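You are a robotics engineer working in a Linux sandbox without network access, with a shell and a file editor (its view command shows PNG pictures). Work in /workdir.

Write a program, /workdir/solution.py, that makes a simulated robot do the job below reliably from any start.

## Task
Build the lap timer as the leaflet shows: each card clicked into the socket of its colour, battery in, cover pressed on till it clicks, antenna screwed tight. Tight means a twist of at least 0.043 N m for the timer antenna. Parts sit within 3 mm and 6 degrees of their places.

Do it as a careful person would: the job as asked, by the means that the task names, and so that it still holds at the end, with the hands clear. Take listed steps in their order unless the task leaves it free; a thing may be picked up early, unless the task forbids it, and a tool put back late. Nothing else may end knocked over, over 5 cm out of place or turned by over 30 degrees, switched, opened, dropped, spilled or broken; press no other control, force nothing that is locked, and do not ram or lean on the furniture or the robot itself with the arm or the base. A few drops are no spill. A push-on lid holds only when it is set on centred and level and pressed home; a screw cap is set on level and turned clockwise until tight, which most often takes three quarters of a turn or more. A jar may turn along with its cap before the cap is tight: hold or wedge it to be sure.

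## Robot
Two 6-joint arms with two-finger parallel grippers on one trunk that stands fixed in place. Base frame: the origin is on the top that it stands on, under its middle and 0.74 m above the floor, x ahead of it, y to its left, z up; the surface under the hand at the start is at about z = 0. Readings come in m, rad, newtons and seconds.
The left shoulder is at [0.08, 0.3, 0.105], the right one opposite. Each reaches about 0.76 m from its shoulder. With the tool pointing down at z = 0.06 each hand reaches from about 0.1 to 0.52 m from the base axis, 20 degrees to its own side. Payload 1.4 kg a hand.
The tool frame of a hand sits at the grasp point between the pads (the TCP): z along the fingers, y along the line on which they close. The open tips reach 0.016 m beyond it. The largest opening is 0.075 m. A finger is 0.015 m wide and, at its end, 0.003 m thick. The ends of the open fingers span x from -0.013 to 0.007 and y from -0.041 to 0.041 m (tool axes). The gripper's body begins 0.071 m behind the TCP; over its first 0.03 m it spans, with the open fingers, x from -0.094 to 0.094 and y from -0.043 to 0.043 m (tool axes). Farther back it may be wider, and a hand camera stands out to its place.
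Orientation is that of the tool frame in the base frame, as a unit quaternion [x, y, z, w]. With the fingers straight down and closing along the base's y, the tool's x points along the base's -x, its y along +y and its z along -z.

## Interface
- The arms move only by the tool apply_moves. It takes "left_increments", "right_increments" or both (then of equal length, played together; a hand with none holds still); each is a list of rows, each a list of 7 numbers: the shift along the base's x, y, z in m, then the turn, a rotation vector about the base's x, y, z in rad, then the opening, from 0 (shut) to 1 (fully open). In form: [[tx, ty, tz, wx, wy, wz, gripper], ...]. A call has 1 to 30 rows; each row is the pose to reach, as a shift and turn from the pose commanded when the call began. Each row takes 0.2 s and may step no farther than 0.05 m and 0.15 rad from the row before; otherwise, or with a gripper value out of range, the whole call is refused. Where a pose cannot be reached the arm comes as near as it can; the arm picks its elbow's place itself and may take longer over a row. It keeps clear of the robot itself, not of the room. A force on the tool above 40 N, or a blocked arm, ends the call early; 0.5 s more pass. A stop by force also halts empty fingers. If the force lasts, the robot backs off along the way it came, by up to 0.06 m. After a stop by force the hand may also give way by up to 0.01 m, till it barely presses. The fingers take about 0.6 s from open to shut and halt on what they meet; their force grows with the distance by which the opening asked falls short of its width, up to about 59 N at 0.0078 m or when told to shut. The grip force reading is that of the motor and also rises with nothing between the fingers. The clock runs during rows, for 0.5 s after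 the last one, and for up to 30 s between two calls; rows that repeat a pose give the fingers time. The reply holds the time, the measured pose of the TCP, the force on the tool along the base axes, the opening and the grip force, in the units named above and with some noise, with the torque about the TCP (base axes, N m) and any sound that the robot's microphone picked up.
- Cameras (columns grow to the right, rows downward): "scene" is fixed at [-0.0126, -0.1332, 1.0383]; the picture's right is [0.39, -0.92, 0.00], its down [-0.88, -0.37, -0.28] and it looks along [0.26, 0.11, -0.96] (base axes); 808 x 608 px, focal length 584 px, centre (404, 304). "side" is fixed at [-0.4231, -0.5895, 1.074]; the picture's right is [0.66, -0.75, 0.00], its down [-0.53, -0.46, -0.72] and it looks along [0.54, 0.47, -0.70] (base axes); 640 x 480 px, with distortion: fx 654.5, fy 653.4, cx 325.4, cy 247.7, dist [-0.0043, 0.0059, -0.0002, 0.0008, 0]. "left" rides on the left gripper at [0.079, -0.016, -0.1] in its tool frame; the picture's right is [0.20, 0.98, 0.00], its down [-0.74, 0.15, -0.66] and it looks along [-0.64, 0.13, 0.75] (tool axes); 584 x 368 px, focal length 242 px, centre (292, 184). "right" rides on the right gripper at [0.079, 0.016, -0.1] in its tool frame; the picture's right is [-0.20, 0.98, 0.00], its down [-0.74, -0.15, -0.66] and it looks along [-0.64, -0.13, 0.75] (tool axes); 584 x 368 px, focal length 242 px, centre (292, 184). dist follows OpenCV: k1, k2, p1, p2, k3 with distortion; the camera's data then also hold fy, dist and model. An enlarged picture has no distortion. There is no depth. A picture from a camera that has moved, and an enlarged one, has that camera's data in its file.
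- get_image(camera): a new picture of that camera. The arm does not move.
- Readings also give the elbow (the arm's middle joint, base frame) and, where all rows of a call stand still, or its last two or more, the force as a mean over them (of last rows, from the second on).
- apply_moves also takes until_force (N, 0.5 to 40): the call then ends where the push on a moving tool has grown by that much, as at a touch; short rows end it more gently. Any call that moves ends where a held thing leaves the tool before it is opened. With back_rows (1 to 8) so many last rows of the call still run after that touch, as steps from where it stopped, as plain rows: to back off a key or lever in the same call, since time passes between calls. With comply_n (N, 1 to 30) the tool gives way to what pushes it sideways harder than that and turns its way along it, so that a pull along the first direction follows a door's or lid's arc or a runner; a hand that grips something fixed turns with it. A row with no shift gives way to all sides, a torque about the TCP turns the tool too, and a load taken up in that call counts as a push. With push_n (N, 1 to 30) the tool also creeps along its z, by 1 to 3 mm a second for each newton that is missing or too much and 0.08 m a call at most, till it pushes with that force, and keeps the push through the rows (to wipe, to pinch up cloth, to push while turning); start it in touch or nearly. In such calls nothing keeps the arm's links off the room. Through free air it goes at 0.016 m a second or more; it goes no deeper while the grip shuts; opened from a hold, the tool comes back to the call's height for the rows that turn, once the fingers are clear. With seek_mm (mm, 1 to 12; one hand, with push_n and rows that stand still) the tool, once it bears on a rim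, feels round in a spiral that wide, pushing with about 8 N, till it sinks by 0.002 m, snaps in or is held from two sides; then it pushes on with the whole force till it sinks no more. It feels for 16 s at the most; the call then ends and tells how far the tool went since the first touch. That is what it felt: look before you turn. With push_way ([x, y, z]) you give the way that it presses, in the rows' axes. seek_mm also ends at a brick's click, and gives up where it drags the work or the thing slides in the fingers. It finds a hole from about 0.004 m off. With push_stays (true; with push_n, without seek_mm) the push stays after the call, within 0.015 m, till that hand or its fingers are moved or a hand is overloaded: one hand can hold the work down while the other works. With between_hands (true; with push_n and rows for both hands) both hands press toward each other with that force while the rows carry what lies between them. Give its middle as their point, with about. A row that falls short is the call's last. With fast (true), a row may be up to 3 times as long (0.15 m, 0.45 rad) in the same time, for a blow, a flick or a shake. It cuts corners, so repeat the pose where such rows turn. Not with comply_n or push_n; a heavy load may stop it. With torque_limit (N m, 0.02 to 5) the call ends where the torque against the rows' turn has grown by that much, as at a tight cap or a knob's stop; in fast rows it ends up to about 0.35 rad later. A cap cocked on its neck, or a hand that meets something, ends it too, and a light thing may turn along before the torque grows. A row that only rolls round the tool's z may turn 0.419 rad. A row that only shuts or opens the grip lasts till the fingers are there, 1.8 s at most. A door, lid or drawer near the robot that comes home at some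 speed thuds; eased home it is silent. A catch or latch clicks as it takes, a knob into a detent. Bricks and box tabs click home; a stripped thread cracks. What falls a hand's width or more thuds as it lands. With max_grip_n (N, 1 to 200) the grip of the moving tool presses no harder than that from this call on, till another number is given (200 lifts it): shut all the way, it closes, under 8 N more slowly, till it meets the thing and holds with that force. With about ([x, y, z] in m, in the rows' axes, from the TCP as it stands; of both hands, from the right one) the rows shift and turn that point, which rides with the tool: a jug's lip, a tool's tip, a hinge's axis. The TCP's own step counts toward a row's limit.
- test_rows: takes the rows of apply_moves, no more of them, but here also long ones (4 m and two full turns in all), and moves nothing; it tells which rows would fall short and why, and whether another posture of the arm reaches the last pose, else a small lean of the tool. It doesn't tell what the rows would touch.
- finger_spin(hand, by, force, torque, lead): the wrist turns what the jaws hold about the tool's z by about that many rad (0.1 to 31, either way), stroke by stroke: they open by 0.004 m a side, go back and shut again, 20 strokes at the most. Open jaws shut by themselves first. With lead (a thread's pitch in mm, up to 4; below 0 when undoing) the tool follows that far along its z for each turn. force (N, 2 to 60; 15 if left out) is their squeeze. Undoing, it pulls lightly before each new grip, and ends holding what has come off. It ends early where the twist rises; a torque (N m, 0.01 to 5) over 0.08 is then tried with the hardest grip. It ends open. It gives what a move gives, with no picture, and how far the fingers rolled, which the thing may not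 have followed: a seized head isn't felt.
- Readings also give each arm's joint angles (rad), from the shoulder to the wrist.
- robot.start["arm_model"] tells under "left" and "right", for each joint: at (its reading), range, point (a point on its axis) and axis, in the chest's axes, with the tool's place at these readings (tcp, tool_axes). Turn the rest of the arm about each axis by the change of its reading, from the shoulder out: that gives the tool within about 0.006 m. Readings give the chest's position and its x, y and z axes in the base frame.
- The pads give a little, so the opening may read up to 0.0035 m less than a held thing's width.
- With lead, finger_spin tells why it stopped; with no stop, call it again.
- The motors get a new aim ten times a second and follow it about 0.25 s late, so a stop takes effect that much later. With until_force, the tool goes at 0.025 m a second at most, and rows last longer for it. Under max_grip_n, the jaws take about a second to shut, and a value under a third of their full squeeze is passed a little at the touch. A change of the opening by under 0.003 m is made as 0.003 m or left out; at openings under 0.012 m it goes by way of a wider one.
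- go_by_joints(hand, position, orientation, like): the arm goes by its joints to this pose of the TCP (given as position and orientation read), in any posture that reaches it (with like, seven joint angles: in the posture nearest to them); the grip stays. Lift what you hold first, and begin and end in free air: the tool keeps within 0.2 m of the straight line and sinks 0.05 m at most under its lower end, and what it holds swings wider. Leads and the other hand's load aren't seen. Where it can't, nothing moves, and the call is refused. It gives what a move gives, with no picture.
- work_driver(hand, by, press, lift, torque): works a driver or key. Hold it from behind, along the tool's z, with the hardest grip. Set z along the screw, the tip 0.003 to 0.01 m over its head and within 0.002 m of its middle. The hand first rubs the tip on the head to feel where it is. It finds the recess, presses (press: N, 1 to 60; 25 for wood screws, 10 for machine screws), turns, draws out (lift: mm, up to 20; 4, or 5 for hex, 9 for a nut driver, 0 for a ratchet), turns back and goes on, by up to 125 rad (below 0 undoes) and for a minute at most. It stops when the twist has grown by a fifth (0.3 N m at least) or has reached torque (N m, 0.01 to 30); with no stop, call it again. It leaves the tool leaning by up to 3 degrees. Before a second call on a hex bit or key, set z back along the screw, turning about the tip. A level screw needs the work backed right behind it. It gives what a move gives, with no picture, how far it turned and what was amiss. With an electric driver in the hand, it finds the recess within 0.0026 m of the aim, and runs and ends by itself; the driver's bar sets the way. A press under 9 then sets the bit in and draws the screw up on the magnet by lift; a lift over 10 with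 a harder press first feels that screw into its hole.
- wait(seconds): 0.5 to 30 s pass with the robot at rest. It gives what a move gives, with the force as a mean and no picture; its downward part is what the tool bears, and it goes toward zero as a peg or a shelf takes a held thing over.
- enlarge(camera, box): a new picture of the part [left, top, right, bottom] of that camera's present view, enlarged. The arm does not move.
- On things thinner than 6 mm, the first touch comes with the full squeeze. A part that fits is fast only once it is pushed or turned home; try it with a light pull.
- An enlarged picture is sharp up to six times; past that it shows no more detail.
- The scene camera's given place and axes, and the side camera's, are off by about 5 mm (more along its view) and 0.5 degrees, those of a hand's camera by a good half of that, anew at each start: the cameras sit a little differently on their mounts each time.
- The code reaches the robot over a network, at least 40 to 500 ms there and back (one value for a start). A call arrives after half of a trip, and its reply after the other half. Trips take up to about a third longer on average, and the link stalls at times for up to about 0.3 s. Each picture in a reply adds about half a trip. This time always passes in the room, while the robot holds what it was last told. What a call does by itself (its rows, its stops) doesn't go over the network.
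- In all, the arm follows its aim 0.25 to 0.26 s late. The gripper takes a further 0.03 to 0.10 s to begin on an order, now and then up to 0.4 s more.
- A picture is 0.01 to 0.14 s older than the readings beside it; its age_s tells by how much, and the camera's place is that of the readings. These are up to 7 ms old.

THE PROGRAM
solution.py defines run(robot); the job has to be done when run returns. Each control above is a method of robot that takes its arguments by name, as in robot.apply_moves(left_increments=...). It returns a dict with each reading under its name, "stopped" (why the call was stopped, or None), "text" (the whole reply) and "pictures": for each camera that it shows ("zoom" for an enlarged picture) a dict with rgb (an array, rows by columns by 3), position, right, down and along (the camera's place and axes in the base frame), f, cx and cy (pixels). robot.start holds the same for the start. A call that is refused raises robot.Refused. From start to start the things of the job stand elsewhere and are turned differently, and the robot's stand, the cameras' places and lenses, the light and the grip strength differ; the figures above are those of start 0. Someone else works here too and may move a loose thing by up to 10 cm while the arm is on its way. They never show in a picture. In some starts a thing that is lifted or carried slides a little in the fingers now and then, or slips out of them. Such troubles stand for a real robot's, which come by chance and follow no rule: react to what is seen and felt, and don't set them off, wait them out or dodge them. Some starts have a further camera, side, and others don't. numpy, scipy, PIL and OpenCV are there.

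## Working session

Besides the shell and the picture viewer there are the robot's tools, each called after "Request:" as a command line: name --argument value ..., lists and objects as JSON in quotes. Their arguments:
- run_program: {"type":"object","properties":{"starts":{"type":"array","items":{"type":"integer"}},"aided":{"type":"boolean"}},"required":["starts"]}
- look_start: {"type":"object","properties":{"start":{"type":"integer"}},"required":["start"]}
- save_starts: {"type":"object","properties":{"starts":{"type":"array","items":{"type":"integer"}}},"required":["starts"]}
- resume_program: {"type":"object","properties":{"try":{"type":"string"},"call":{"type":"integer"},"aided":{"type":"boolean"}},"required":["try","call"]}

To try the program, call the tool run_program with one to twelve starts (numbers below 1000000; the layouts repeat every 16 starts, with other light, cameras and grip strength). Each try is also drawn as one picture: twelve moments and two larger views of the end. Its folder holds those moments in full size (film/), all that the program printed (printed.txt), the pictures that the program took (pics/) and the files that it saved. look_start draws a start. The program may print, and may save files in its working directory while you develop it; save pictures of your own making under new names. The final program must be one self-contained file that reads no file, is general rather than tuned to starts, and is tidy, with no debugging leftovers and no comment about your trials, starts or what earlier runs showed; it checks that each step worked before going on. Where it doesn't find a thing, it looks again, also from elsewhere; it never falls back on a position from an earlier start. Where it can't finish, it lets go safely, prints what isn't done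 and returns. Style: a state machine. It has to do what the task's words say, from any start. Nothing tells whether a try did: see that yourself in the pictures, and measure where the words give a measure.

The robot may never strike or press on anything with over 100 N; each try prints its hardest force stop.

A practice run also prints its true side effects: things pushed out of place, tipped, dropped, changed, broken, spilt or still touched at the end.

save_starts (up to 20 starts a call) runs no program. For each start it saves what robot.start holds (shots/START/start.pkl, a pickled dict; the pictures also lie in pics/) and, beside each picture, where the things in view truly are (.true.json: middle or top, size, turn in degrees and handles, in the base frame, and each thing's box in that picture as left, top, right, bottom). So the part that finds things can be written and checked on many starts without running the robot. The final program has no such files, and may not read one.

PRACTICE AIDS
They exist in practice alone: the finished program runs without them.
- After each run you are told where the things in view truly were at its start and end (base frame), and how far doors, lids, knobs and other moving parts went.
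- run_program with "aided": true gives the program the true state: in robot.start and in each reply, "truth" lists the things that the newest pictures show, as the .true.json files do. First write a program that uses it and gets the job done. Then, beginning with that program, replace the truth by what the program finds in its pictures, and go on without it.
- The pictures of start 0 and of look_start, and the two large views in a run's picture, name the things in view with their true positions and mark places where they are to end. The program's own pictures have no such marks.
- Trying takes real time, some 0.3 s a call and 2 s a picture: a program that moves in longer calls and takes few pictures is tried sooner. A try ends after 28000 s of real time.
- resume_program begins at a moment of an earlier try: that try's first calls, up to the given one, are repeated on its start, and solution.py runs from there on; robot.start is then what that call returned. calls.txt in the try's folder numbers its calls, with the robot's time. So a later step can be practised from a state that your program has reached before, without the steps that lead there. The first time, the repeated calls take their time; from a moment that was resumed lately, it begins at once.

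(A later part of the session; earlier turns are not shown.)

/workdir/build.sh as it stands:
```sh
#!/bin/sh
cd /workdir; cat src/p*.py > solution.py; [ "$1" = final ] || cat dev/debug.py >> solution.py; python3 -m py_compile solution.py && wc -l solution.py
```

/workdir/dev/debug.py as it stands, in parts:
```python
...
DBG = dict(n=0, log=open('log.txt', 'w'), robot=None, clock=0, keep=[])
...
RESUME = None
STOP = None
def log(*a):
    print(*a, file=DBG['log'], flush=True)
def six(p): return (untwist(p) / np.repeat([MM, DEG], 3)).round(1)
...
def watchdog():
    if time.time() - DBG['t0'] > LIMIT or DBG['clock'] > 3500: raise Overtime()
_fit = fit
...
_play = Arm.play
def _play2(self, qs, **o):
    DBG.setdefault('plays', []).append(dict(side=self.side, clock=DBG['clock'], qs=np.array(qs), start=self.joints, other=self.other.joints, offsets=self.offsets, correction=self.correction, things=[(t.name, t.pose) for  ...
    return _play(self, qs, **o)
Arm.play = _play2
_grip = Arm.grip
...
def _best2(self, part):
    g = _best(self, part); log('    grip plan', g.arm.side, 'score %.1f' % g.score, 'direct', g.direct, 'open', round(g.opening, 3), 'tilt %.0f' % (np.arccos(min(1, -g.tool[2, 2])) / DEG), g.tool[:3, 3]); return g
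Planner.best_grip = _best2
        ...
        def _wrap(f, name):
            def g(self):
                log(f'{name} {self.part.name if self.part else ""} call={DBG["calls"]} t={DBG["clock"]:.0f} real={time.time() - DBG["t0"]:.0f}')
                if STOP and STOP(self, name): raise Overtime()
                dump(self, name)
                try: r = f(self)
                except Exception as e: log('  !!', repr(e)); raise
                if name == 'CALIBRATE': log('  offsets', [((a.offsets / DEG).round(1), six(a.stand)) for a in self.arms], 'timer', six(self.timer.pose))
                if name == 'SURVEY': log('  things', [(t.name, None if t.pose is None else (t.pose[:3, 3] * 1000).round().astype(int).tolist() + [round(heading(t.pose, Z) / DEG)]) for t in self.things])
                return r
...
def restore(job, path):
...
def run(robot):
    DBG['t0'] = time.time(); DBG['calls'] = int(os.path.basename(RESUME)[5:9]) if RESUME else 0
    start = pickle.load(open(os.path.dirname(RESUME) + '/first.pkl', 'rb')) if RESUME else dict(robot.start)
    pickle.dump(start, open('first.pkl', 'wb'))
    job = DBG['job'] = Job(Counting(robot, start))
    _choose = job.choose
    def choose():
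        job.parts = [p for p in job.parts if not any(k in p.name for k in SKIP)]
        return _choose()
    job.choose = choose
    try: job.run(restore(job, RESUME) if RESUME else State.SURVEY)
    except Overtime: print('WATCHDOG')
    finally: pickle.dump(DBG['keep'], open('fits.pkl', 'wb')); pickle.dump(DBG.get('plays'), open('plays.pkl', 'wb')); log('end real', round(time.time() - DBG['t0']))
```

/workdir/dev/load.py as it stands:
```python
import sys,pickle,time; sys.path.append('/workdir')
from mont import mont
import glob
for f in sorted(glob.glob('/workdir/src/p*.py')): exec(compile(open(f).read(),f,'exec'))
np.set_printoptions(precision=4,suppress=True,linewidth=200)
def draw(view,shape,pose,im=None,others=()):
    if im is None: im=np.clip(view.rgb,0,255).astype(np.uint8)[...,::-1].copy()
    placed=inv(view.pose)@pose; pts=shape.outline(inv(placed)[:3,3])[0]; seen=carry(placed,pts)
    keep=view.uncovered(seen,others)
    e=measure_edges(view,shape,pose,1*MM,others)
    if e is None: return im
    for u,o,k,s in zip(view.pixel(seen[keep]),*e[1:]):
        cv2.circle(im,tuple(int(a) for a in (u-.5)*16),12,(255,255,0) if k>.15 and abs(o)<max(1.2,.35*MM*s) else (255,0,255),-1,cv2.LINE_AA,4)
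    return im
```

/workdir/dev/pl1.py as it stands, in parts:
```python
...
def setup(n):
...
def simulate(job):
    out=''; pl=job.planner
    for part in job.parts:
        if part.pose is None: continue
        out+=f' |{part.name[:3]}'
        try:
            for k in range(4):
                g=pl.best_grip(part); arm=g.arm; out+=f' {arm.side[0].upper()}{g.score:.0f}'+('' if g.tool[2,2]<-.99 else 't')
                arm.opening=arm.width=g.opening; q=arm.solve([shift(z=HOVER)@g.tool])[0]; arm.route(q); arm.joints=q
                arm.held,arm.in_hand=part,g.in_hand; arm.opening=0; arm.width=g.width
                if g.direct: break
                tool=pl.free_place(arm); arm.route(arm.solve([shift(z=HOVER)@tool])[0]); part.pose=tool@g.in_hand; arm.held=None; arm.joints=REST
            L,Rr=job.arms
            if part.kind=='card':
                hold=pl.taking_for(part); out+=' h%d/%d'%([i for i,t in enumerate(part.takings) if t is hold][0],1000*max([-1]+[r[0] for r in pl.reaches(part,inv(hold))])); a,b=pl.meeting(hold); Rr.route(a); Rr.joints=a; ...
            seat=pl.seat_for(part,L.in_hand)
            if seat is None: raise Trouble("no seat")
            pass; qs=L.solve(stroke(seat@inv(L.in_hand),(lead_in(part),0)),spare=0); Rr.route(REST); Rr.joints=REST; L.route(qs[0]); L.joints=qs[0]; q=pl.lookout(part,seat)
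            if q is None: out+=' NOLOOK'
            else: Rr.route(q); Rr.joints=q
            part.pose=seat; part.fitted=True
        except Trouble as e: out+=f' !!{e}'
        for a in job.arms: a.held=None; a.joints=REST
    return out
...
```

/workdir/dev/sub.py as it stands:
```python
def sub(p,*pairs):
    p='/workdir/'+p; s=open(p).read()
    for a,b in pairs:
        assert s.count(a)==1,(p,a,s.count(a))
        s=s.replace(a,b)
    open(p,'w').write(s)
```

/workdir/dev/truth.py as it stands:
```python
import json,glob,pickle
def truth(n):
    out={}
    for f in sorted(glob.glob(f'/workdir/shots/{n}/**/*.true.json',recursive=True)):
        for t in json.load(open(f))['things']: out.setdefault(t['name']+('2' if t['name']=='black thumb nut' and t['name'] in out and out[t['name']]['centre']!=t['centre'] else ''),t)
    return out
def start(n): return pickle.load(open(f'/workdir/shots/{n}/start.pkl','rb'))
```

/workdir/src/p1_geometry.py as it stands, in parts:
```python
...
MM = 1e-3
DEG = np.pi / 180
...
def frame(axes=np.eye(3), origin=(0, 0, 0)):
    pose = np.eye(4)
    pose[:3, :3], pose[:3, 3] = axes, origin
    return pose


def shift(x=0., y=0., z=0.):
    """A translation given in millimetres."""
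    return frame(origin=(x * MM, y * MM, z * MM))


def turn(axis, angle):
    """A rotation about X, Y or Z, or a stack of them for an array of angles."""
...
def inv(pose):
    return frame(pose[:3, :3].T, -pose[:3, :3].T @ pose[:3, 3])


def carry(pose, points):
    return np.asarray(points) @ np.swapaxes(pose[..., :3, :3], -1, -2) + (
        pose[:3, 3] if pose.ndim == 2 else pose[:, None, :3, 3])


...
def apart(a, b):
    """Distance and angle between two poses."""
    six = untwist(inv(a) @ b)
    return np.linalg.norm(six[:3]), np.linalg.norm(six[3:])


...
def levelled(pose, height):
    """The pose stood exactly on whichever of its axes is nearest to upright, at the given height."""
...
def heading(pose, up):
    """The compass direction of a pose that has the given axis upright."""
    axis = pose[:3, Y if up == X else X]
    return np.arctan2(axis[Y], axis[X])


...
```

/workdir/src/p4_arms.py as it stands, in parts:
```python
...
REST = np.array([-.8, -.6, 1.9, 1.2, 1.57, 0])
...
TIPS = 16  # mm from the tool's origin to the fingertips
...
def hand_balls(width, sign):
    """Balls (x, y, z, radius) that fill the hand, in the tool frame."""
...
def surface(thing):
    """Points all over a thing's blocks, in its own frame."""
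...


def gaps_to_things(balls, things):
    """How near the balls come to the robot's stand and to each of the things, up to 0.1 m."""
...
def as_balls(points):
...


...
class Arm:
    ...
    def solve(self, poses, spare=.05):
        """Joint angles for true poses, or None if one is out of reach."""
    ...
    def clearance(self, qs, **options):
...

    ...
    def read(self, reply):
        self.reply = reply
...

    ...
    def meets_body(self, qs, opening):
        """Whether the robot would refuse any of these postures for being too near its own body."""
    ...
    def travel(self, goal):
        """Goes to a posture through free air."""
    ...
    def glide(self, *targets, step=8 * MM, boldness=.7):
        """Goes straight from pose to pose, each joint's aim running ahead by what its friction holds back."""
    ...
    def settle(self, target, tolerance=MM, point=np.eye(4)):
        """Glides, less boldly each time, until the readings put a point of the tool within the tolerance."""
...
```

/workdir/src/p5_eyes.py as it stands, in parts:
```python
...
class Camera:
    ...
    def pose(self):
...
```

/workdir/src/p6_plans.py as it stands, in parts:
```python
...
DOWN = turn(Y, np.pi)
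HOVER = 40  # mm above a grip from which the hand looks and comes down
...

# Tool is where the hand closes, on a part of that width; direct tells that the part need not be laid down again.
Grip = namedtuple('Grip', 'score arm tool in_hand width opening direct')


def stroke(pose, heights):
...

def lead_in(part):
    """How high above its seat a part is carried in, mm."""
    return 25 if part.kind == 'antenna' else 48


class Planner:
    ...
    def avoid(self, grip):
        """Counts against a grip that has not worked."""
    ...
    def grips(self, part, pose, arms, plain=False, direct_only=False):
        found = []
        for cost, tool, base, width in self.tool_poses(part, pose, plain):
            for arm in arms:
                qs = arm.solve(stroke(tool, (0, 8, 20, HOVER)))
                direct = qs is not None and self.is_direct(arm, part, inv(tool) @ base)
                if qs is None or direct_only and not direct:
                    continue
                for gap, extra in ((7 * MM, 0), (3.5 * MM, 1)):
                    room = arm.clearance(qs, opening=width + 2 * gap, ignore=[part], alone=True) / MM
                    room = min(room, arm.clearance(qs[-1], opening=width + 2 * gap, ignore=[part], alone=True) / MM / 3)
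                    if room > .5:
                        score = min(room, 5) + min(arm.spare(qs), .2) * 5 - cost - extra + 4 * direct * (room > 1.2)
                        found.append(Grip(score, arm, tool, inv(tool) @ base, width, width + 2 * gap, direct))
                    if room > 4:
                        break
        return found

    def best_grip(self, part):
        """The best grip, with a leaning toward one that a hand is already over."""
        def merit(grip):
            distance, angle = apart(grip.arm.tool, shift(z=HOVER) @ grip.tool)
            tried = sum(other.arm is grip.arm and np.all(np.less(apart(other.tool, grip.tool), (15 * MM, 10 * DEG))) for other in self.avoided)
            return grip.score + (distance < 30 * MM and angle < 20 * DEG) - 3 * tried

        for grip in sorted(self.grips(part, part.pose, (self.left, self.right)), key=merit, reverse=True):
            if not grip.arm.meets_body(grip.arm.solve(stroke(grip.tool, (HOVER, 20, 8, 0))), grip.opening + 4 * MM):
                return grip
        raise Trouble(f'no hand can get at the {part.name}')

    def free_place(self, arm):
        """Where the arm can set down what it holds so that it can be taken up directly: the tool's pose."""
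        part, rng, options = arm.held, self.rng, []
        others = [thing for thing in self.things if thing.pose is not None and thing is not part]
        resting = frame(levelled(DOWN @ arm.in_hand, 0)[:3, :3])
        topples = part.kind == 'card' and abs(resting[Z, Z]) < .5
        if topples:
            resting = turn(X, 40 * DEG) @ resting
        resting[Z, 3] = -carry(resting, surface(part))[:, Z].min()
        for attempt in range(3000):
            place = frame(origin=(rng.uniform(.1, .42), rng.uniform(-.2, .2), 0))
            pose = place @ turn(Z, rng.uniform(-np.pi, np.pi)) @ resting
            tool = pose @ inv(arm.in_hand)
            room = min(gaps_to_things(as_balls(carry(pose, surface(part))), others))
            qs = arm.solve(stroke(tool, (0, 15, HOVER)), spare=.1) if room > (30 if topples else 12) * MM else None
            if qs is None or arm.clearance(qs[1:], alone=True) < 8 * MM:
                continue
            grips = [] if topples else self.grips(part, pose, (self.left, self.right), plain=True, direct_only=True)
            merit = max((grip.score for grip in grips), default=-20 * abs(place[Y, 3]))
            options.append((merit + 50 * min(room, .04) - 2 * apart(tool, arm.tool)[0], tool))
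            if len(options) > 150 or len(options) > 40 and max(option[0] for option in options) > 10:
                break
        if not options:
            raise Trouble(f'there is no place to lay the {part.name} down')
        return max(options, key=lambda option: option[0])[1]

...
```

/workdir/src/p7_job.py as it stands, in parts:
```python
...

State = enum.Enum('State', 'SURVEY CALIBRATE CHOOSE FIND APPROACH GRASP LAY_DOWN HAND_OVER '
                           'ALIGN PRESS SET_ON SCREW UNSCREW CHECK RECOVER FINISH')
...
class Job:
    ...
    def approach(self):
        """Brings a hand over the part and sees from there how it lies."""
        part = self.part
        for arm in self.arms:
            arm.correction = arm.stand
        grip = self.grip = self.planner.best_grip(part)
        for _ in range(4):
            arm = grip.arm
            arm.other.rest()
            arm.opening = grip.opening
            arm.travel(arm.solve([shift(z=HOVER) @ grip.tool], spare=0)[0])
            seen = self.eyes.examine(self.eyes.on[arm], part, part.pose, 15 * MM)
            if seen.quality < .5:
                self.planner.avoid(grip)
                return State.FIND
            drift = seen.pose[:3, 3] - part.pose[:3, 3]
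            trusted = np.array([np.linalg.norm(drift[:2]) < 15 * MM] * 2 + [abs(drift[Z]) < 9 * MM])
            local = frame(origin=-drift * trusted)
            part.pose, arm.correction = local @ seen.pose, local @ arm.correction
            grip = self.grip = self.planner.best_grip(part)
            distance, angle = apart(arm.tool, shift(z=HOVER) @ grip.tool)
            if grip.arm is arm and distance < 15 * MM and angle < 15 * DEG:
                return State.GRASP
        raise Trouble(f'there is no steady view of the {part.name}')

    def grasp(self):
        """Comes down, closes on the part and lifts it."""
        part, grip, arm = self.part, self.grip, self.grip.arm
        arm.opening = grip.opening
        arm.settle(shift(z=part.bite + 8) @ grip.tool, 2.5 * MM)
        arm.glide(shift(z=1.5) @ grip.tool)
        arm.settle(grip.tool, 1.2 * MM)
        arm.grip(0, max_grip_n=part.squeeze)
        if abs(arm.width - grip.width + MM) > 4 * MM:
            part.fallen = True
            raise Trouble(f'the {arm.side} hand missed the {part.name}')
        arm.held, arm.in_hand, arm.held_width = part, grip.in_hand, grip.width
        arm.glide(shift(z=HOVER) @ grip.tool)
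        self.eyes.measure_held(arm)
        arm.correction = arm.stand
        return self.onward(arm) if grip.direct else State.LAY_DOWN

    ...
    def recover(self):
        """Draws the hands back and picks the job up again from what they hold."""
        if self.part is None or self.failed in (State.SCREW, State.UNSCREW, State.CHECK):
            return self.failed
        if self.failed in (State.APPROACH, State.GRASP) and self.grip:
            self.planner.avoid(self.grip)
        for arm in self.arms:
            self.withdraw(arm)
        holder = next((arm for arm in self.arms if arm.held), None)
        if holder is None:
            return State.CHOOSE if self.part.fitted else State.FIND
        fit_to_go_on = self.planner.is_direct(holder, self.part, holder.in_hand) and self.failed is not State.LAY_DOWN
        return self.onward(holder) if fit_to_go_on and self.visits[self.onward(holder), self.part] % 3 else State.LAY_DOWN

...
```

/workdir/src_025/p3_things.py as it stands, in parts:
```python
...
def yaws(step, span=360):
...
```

```bash
cd /workdir && python3 - <<'E'
exec(open('dev/sub.py').read())
sub('src/p6_plans.py',
("""# Tool is where the hand closes, on a part of that width; direct tells that the part need not be laid down again.
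Grip = namedtuple('Grip', 'score arm tool in_hand width opening direct')
""","""# Tool is where the hand closes, on a part of that width; direct tells that the part need not be laid down again.
# With a sweep the hand does not close there, but moves by it and so pushes the part along the bench.
Grip = namedtuple('Grip', 'score arm tool opening in_hand width direct sweep', defaults=[None] * 4)
"""),
("found.append(Grip(score, arm, tool, inv(tool) @ base, width, width + 2 * gap, direct))","found.append(Grip(score, arm, tool, width + 2 * gap, inv(tool) @ base, width, direct))"),
("""    def best_grip(self, part):
        \"\"\"The best grip, with a leaning toward one that a hand is already over.\"\"\"
""","""    def around(self, part):
        return [thing for thing in self.things if thing.pose is not None and thing is not part]

    def sweeps(self, part):
        \"\"\"Shifts that slide a part freely along the bench to where it can be gripped: (merit there, shift).\"\"\"
        points, level = carry(part.pose, surface(part)), levelled(part.pose, 0)
        if points[:, Z].min() > 3 * MM or points[:, Z].max() > 45 * MM:
            return
        for yaw, length in itertools.product(yaws(45), (35, 70, 105)):
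            step = (turn(Z, heading(level, np.abs(level[Z, :3]).argmax())) @ yaw)[:3, X] * length * MM
            gaps = np.array([gaps_to_things(as_balls(points + share * step), self.around(part)) for share in np.linspace(0, 1, 9)])
            end = frame(origin=step) @ part.pose
            if np.all(gaps >= np.minimum(gaps[0] - MM, 8 * MM)) and end[X, 3] > 20 * MM and abs(end[Y, 3]) < .48:
                grips = self.grips(part, end, (self.left, self.right), plain=True)
                if grips:
                    yield min(max(grip.score for grip in grips), 6) + 100 * min(gaps[-1].min(), .04), step

    def nudges(self, part):
        \"\"\"Ways to push a part out of a tight place with the fingertips.\"\"\"
        points, opening, found = carry(part.pose, surface(part)), 12 * MM, []
        for (merit, step), arm, yaw, tilt in itertools.product(
                self.sweeps(part), (self.left, self.right), yaws(90), (0, -15, 15, -30, 30)):
            ahead = step / np.linalg.norm(step)
            tool = turn(Z, np.arctan2(ahead[Y], ahead[X])) @ yaw @ DOWN @ turn(Y, tilt * DEG) @ shift(-1, 0, -TIPS)
            tool[:3, 3] += (*points.mean(0)[:2], 4 * MM)
            balls = hand_balls(opening, arm.sign)
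            centres = carry(tool, balls[:, :3])
            low = centres[:, Z] - balls[:, 3] < points[:, Z].max()
            tool[:3, 3] -= ahead * ((centres @ ahead + balls[:, 3])[low].max() - (points @ ahead).min() + 5 * MM)
            qs = arm.solve(stroke(tool, (HOVER, 20)) + [frame(origin=share * step) @ tool for share in np.linspace(0, 1, 6)])
            room = -1 if qs is None else arm.clearance(qs, opening=opening, ignore=[part], alone=True) / MM
            if room > 2:
                found.append(Grip((merit + min(room, 6)) / 8 - 2 - .01 * abs(tilt), arm, tool, opening, sweep=step))
        return found

    def best_grip(self, part):
        \"\"\"The best grip or, for want of a good one, nudge, with a leaning toward one that a hand is already over.\"\"\"
"""),
("""        for grip in sorted(self.grips(part, part.pose, (self.left, self.right)), key=merit, reverse=True):
            if not grip.arm.meets_body(grip.arm.solve(stroke(grip.tool, (HOVER, 20, 8, 0))), grip.opening + 4 * MM):
                return grip
""","""        def ranking():
            grips = sorted(self.grips(part, part.pose, (self.left, self.right)), key=merit, reverse=True)
            yield from (grip for grip in grips if merit(grip) > 0)
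            yield from sorted([grip for grip in grips if merit(grip) <= 0] + self.nudges(part), key=merit, reverse=True)

        for grip in ranking():
            way = stroke(grip.tool, (HOVER, 20, 8, 0))
            way += [] if grip.sweep is None else [frame(origin=share * grip.sweep) @ grip.tool for share in (.25, .5, .75, 1)]
            if not grip.arm.meets_body(grip.arm.solve(way, spare=0), grip.opening + 4 * MM):
                return grip
"""),
("""        others = [thing for thing in self.things if thing.pose is not None and thing is not part]
        resting =""","""        resting ="""),
("room = min(gaps_to_things(as_balls(carry(pose, surface(part))), others))","room = min(gaps_to_things(as_balls(carry(pose, surface(part))), self.around(part)))"))
sub('src/p7_job.py',
("FIND APPROACH GRASP LAY_DOWN","FIND APPROACH NUDGE GRASP LAY_DOWN"),
("""                return State.GRASP
""","""                return State.GRASP if grip.sweep is None else State.NUDGE
"""),
("""    def grasp(self):
        \"\"\"Comes down, closes on the part and lifts it.\"\"\"
        part, grip, arm = self.part, self.grip, self.grip.arm
        arm.opening = grip.opening
        arm.settle(shift(z=part.bite + 8) @ grip.tool, 2.5 * MM)
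        arm.glide(shift(z=1.5) @ grip.tool)
        arm.settle(grip.tool, 1.2 * MM)
""","""    def come_down(self):
        grip, arm = self.grip, self.grip.arm
        arm.opening = grip.opening
        arm.settle(shift(z=self.part.bite + 8) @ grip.tool, 2.5 * MM)
        arm.glide(shift(z=1.5) @ grip.tool)
        arm.settle(grip.tool, 1.2 * MM)

    def nudge(self):
        \"\"\"Pushes the part along the bench to where a hand can get at it.\"\"\"
        grip, arm = self.grip, self.grip.arm
        self.come_down()
        arm.glide(frame(origin=grip.sweep) @ grip.tool, step=4 * MM)
        back = frame(origin=.9 * grip.sweep) @ grip.tool
        arm.glide(back, shift(z=HOVER) @ back)
        self.part.pose = frame(origin=grip.sweep) @ self.part.pose
        self.planner.avoid(grip)
        return State.FIND

    def grasp(self):
        \"\"\"Comes down, closes on the part and lifts it.\"\"\"
        part, grip, arm = self.part, self.grip, self.grip.arm
        self.come_down()
"""),
("if self.failed in (State.APPROACH, State.GRASP) and self.grip:","if self.failed in (State.APPROACH, State.NUDGE, State.GRASP) and self.grip:"))
sub('dev/pl1.py',("""                arm.held,arm.in_hand=part,g.in_hand;""","""                if g.sweep is not None: out+=f'N{g.sweep.round(3)}'; part.pose=frame(origin=g.sweep)@part.pose; arm.joints=REST; continue
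                arm.held,arm.in_hand=part,g.in_hand;"""))
sub('dev/debug.py',("g.tool[:3, 3]); return g","g.tool[:3, 3], g.sweep); return g"))
E
cd dev; cat > blue2.py <<'E'
from pl1 import *
job=setup(3); part=job.parts[3]; pl=job.planner; print(part.pose[:3,3])
for p in job.parts[:3]: p.pose=job.timer.pose@p.seats[0]
t=time.time(); print([(round(m,1),s.round(3)) for m,s in pl.sweeps(part)]); N=pl.nudges(part); print(time.time()-t,len(N))
for g in sorted(N,key=lambda g:-g.score)[:12]: print('%.2f'%g.score,g.arm.side,g.tool[:3,3].round(3),g.tool[:3,X].round(1),g.tool[:3,Z].round(1),g.sweep.round(3))
print(simulate(setup(3)))
E
OMP_NUM_THREADS=1 python3 blue2.py
```

```text
[0.0477 0.1694 0.0055]
[(np.float64(9.1), array([-0.005, -0.035,  0.   ])), (np.float64(7.9), array([-0.011, -0.069,  0.   ])), (np.float64(6.9), array([ 0.021, -0.028,  0.   ])), (np.float64(9.9), array([ 0.041, -0.057,  0.   ])), (np.float64(10.0), array([ 0.062, -0.085,  0.   ])), (np.float64(7.1), array([ 0.069, -0.011,  0.   ])), (np.float64(9.4), array([ 0.104, -0.016,  0.   ]))]
2.070143699645996 0
 |red L6 R10 h0/19 |yel L6 R10 h1/30 |gre L0t R10 h1/29 |blu !!no hand can get at the blue card |whi L6 R10 h0/25 |bat L10 |cov L10 |ant L10 NOLOOK
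```

```bash
cd /workdir/dev; cat > blue3.py <<'E'
from pl1 import *
job=setup(3); part=job.parts[3]; pl=job.planner; print(part.pose[:3,3])
for p in job.parts[:3]: p.pose=job.timer.pose@p.seats[0]
points, opening = carry(part.pose, surface(part)), 12*MM; out=[]
for (merit, step), arm, yaw, tilt in itertools.product(pl.sweeps(part), job.arms, range(0,360,30), (0, -15, 15, -30, 30)):
  for op in (.012,.002):
   for side in (0,-7,7):
    ahead = step / np.linalg.norm(step)
    tool = turn(Z, np.arctan2(ahead[Y], ahead[X])) @ shift(0,side)@ turn(Z,yaw*DEG) @ DOWN @ turn(Y, tilt * DEG) @ shift(-1, 0, -TIPS)
    tool[:3, 3] += (*points.mean(0)[:2], 4 * MM)
    balls = hand_balls(op, arm.sign); centres = carry(tool, balls[:, :3]); low = centres[:, Z] - balls[:, 3] < points[:, Z].max()
    tool[:3, 3] -= ahead * ((centres @ ahead + balls[:, 3])[low].max() - (points @ ahead).min() + 5 * MM)
    qs = arm.solve(stroke(tool, (HOVER, 20)) + [frame(origin=share * step) @ tool for share in np.linspace(0, 1, 6)])
    if qs is None: continue
    g=arm.gaps(qs,opening=op,ignore=[part],alone=True)/MM
    out.append((g.min(),arm.side,step.round(3),yaw,tilt,op,side,tool[:3,3].round(3),'stand %.0f own %.0f other %.0f bench %.0f'%(g[0],g[-2],g[-1],g[-3])))
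for o in sorted(out,key=lambda o:-o[0])[:20]: print('%.1f'%o[0],*o[1:])
print([o for o in sorted(out,key=lambda o:-o[0]) if o[1]=='right'][:3])
E
OMP_NUM_THREADS=1 python3 blue3.py
```

```text
[0.0477 0.1694 0.0055]
6.5 left [ 0.104 -0.016  0.   ] 330 15 0.002 -7 [0.007 0.166 0.019] stand 10 own 43 other 193 bench 7
6.5 left [ 0.069 -0.011  0.   ] 330 15 0.002 -7 [0.007 0.166 0.019] stand 10 own 46 other 193 bench 7
6.5 left [ 0.069 -0.011  0.   ] 210 15 0.002 -7 [0.01  0.166 0.019] stand 9 own 20 other 198 bench 7
6.5 left [ 0.104 -0.016  0.   ] 210 15 0.002 -7 [0.01  0.166 0.019] stand 9 own 20 other 198 bench 7
6.0 left [ 0.104 -0.016  0.   ] 330 15 0.012 -7 [0.005 0.167 0.019] stand 6 own 43 other 193 bench 7
5.8 left [ 0.069 -0.011  0.   ] 330 15 0.012 -7 [0.005 0.167 0.019] stand 6 own 46 other 193 bench 7
5.0 left [ 0.069 -0.011  0.   ] 210 30 0.002 0 [0.008 0.171 0.017] stand 7 own 31 other 187 bench 5
5.0 left [ 0.104 -0.016  0.   ] 330 30 0.002 -7 [0.    0.165 0.017] stand 14 own 59 other 174 bench 5
5.0 left [ 0.104 -0.016  0.   ] 330 30 0.002 0 [0.001 0.172 0.017] stand 7 own 52 other 180 bench 5
5.0 left [ 0.104 -0.016  0.   ] 210 30 0.002 0 [0.008 0.171 0.017] stand 8 own 31 other 184 bench 5
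5.0 left [ 0.069 -0.011  0.   ] 210 30 0.002 -7 [0.007 0.164 0.017] stand 8 own 36 other 181 bench 5
5.0 left [ 0.069 -0.011  0.   ] 210 30 0.012 -7 [0.004 0.165 0.017] stand 8 own 36 other 182 bench 5
5.0 left [ 0.069 -0.011  0.   ] 330 30 0.002 -7 [0.    0.165 0.017] stand 14 own 59 other 174 bench 5
5.0 left [ 0.069 -0.011  0.   ] 330 30 0.012 -7 [-0.002  0.166  0.017] stand 10 own 58 other 173 bench 5
5.0 left [ 0.069 -0.011  0.   ] 330 30 0.002 0 [0.001 0.172 0.017] stand 7 own 52 other 180 bench 5
5.0 left [ 0.104 -0.016  0.   ] 330 30 0.012 -7 [-0.002  0.166  0.017] stand 10 own 58 other 173 bench 5
4.9 left [ 0.069 -0.011  0.   ] 210 15 0.012 -7 [0.007 0.166 0.019] stand 5 own 20 other 198 bench 7
4.9 left [ 0.104 -0.016  0.   ] 210 15 0.012 -7 [0.007 0.166 0.019] stand 5 own 20 other 198 bench 7
4.7 left [ 0.104 -0.016  0.   ] 210 30 0.012 -7 [0.004 0.165 0.017] stand 5 own 36 other 177 bench 5
4.5 left [ 0.104 -0.016  0.   ] 210 30 0.002 -7 [0.007 0.164 0.017] stand 4 own 36 other 177 bench 5
[(np.float64(-22.253453263588316), 'right', array([ 0.069, -0.011,  0.   ]), 0, 15, 0.012, -7, array([0.008, 0.169, 0.019]), 'stand -6 own 227 other -22 bench 7'), (np.float64(-22.253453263588316), 'right', array([ 0.069, -0.011,  0.   ]), 0, 15, 0.002, -7, array([0.008, 0.169, 0.019]), 'stand -2 own 227 other -22 bench 7'), (np.float64(-22.253453263588316), 'right', array([ 0.104, -0.016,  0.   ]), 0, 15, 0.012, -7, array([0.008, 0.169, 0.019]), 'stand -6 own 227 other -22 bench 7')]
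```

```bash
cd /workdir && python3 - <<'E'
exec(open('dev/sub.py').read())
sub('src/p6_plans.py',
("""def lead_in(part):""","""def overlook(grip):
    \"\"\"The tool's pose and opening from which the hand looks at the part. Narrow fingers would hide it.\"\"\"
    return (shift(z=HOVER) @ grip.tool, grip.opening) if grip.sweep is None else (shift(z=2 * HOVER) @ grip.tool, 60 * MM)


def lead_in(part):"""),
("""        points, opening, found = carry(part.pose, surface(part)), 12 * MM, []
        for (merit, step), arm, yaw, tilt in itertools.product(
                self.sweeps(part), (self.left, self.right), yaws(90), (0, -15, 15, -30, 30)):""",
"""        points, opening, found = carry(part.pose, surface(part)), 6 * MM, []
        for (merit, step), arm, yaw, tilt in itertools.product(
                self.sweeps(part), (self.left, self.right), yaws(30), (0, -15, 15, -30, 30)):"""),
("""            qs = arm.solve(stroke(tool, (HOVER, 20)) + [frame(origin=share * step) @ tool for share in np.linspace(0, 1, 6)])
            room = -1 if qs is None else arm.clearance(qs, opening=opening, ignore=[part], alone=True) / MM
            if room > 2:
                found.append(Grip((merit + min(room, 6)) / 8 - 2 - .01 * abs(tilt), arm, tool, opening, sweep=step))
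""","""            qs = arm.solve(stroke(tool, (2 * HOVER, HOVER, 20)) + [frame(origin=share * step) @ tool for share in np.linspace(0, 1, 6)])
            room = -1 if qs is None else arm.clearance(qs, opening=opening, ignore=[part], alone=True) / MM
            if room > 2 and arm.clearance(qs[0], opening=60 * MM, alone=True) > 5 * MM:
                cost = .01 * abs(tilt) + .5 * abs(yaw[X, X] * yaw[X, Y])
                found.append(Grip((merit + min(room, 6)) / 8 - 2 - cost, arm, tool, opening, sweep=step))
"""),
("""            distance, angle = apart(grip.arm.tool, shift(z=HOVER) @ grip.tool)""","""            distance, angle = apart(grip.arm.tool, overlook(grip)[0])"""))
sub('src/p7_job.py',
("""            arm.opening = grip.opening
            arm.travel(arm.solve([shift(z=HOVER) @ grip.tool], spare=0)[0])""","""            over, arm.opening = overlook(grip)
            arm.travel(arm.solve([over], spare=0)[0])"""),
("distance, angle = apart(arm.tool, shift(z=HOVER) @ grip.tool)","distance, angle = apart(arm.tool, overlook(grip)[0])"),
("""        grip, arm = self.grip, self.grip.arm
        self.come_down()
""","""        grip, arm = self.grip, self.grip.arm
        arm.grip(grip.opening)
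        self.come_down()
"""))
E
cd dev; OMP_NUM_THREADS=1 python3 blue2.py; ls ../runs/025_start3/*.pkl | grep state | sed -n 18,32p
```

```text
[0.0477 0.1694 0.0055]
[(np.float64(9.1), array([-0.005, -0.035,  0.   ])), (np.float64(7.9), array([-0.011, -0.069,  0.   ])), (np.float64(6.9), array([ 0.021, -0.028,  0.   ])), (np.float64(9.9), array([ 0.041, -0.057,  0.   ])), (np.float64(10.0), array([ 0.062, -0.085,  0.   ])), (np.float64(7.1), array([ 0.069, -0.011,  0.   ])), (np.float64(9.4), array([ 0.104, -0.016,  0.   ]))]
3.5507326126098633 7
-0.64 left [0.009 0.171 0.019] [-0.3  0.9  0.3] [-0.1  0.2 -1. ] [ 0.104 -0.016  0.   ]
-0.71 left [0.007 0.171 0.017] [0.8 0.3 0.5] [ 0.5  0.2 -0.9] [ 0.104 -0.016  0.   ]
-0.71 left [0.    0.172 0.017] [-0.7  0.5  0.5] [-0.4  0.3 -0.9] [ 0.104 -0.016  0.   ]
-0.89 left [0.007 0.173 0.019] [-0.8  0.6  0.3] [-0.2  0.2 -1. ] [ 0.104 -0.016  0.   ]
-1.00 left [0.    0.172 0.017] [-0.7  0.5  0.5] [-0.4  0.3 -0.9] [ 0.069 -0.011  0.   ]
-1.00 left [0.007 0.171 0.017] [0.8 0.3 0.5] [ 0.5  0.2 -0.9] [ 0.069 -0.011  0.   ]
-1.04 left [0.009 0.171 0.019] [-0.3  0.9  0.3] [-0.1  0.2 -1. ] [ 0.069 -0.011  0.   ]
 |red L6 R10 h0/19 |yel L6 R10 h1/30 |gre L0t R10 h1/29 |blu L-1tN[ 0.104 -0.016  0.   ] L6 R10 h1/34 |whi L6 R10 h0/25 |bat L10 |cov L10 |ant L10 NOLOOK
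../runs/025_start3/state0145LAY_DOWN.pkl
../runs/025_start3/state0151APPROACH.pkl
../runs/025_start3/state0154GRASP.pkl
../runs/025_start3/state0162HAND_OVER.pkl
../runs/025_start3/state0180ALIGN.pkl
../runs/025_start3/state0194PRESS.pkl
../runs/025_start3/state0200CHECK.pkl
../runs/025_start3/state0202CHOOSE.pkl
../runs/025_start3/state0205APPROACH.pkl
../runs/025_start3/state0207GRASP.pkl
../runs/025_start3/state0214LAY_DOWN.pkl
../runs/025_start3/state0219APPROACH.pkl
../runs/025_start3/state0222GRASP.pkl
../runs/025_start3/state0230HAND_OVER.pkl
../runs/025_start3/state0245ALIGN.pkl
```

```bash
cd /workdir && python3 - <<'E'
exec(open('dev/sub.py').read())
sub('dev/debug.py',
("STOP = None\n","STOP = None\nDROPS = 0\n"),
("""    return _play(self, qs, **o)
""","""    if DROPS and self.held and self.opening == 0 and not o and len(qs) >= 4 and DBG['state'] in ('GRASP', 'LAY_DOWN', 'HAND_OVER', 'ALIGN') and self.held.name not in DBG['dropped']:
        hit = np.nonzero(DBG['rng'].random(len(qs)) < DROPS * (1 if self.held.kind == 'card' else 2.5))[0]
        if len(hit) and np.abs(qs[-1] - qs[0]).max() > .02:
            DBG['dropped'].add(self.held.name); _play(self, qs[:hit[0] + 1])
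            log('  FORCED DROP', self.held.name, DBG['state'], ((self.tool @ self.in_hand)[:3, 3] * 1000).round())
            self.opening = self.held_width + 12 * MM; _play(self, [self.aim] * 2); self.opening = 0
            return _play(self, [self.aim] * 7, max_grip_n=10)
    return _play(self, qs, **o)
"""),
("                if STOP and STOP","                DBG['state'] = name\n                if STOP and STOP"),
("""    try: job.run(restore(job, RESUME) if RESUME else State.SURVEY)
""","""    DBG['rng'] = np.random.default_rng(int(start['pictures']['scene']['rgb'].sum())); DBG['dropped'] = set()
    try:
        job.run(restore(job, RESUME) if RESUME else State.SURVEY)
        while DROPS and job.part and not job.part.fitted and job.part in job.parts:
            log('  GAVE UP', job.part.name); job.parts.remove(job.part); job.run(State.CHOOSE)
"""),
("DBG['clock'] > 3500","DBG['clock'] > 6000"))
E
sed -i 's/^DROPS = .*/DROPS = 1 \/ 28/; s/^LIMIT = .*/LIMIT = 4200/' dev/debug.py; ./build.sh
```

```text
1889 solution.py
```

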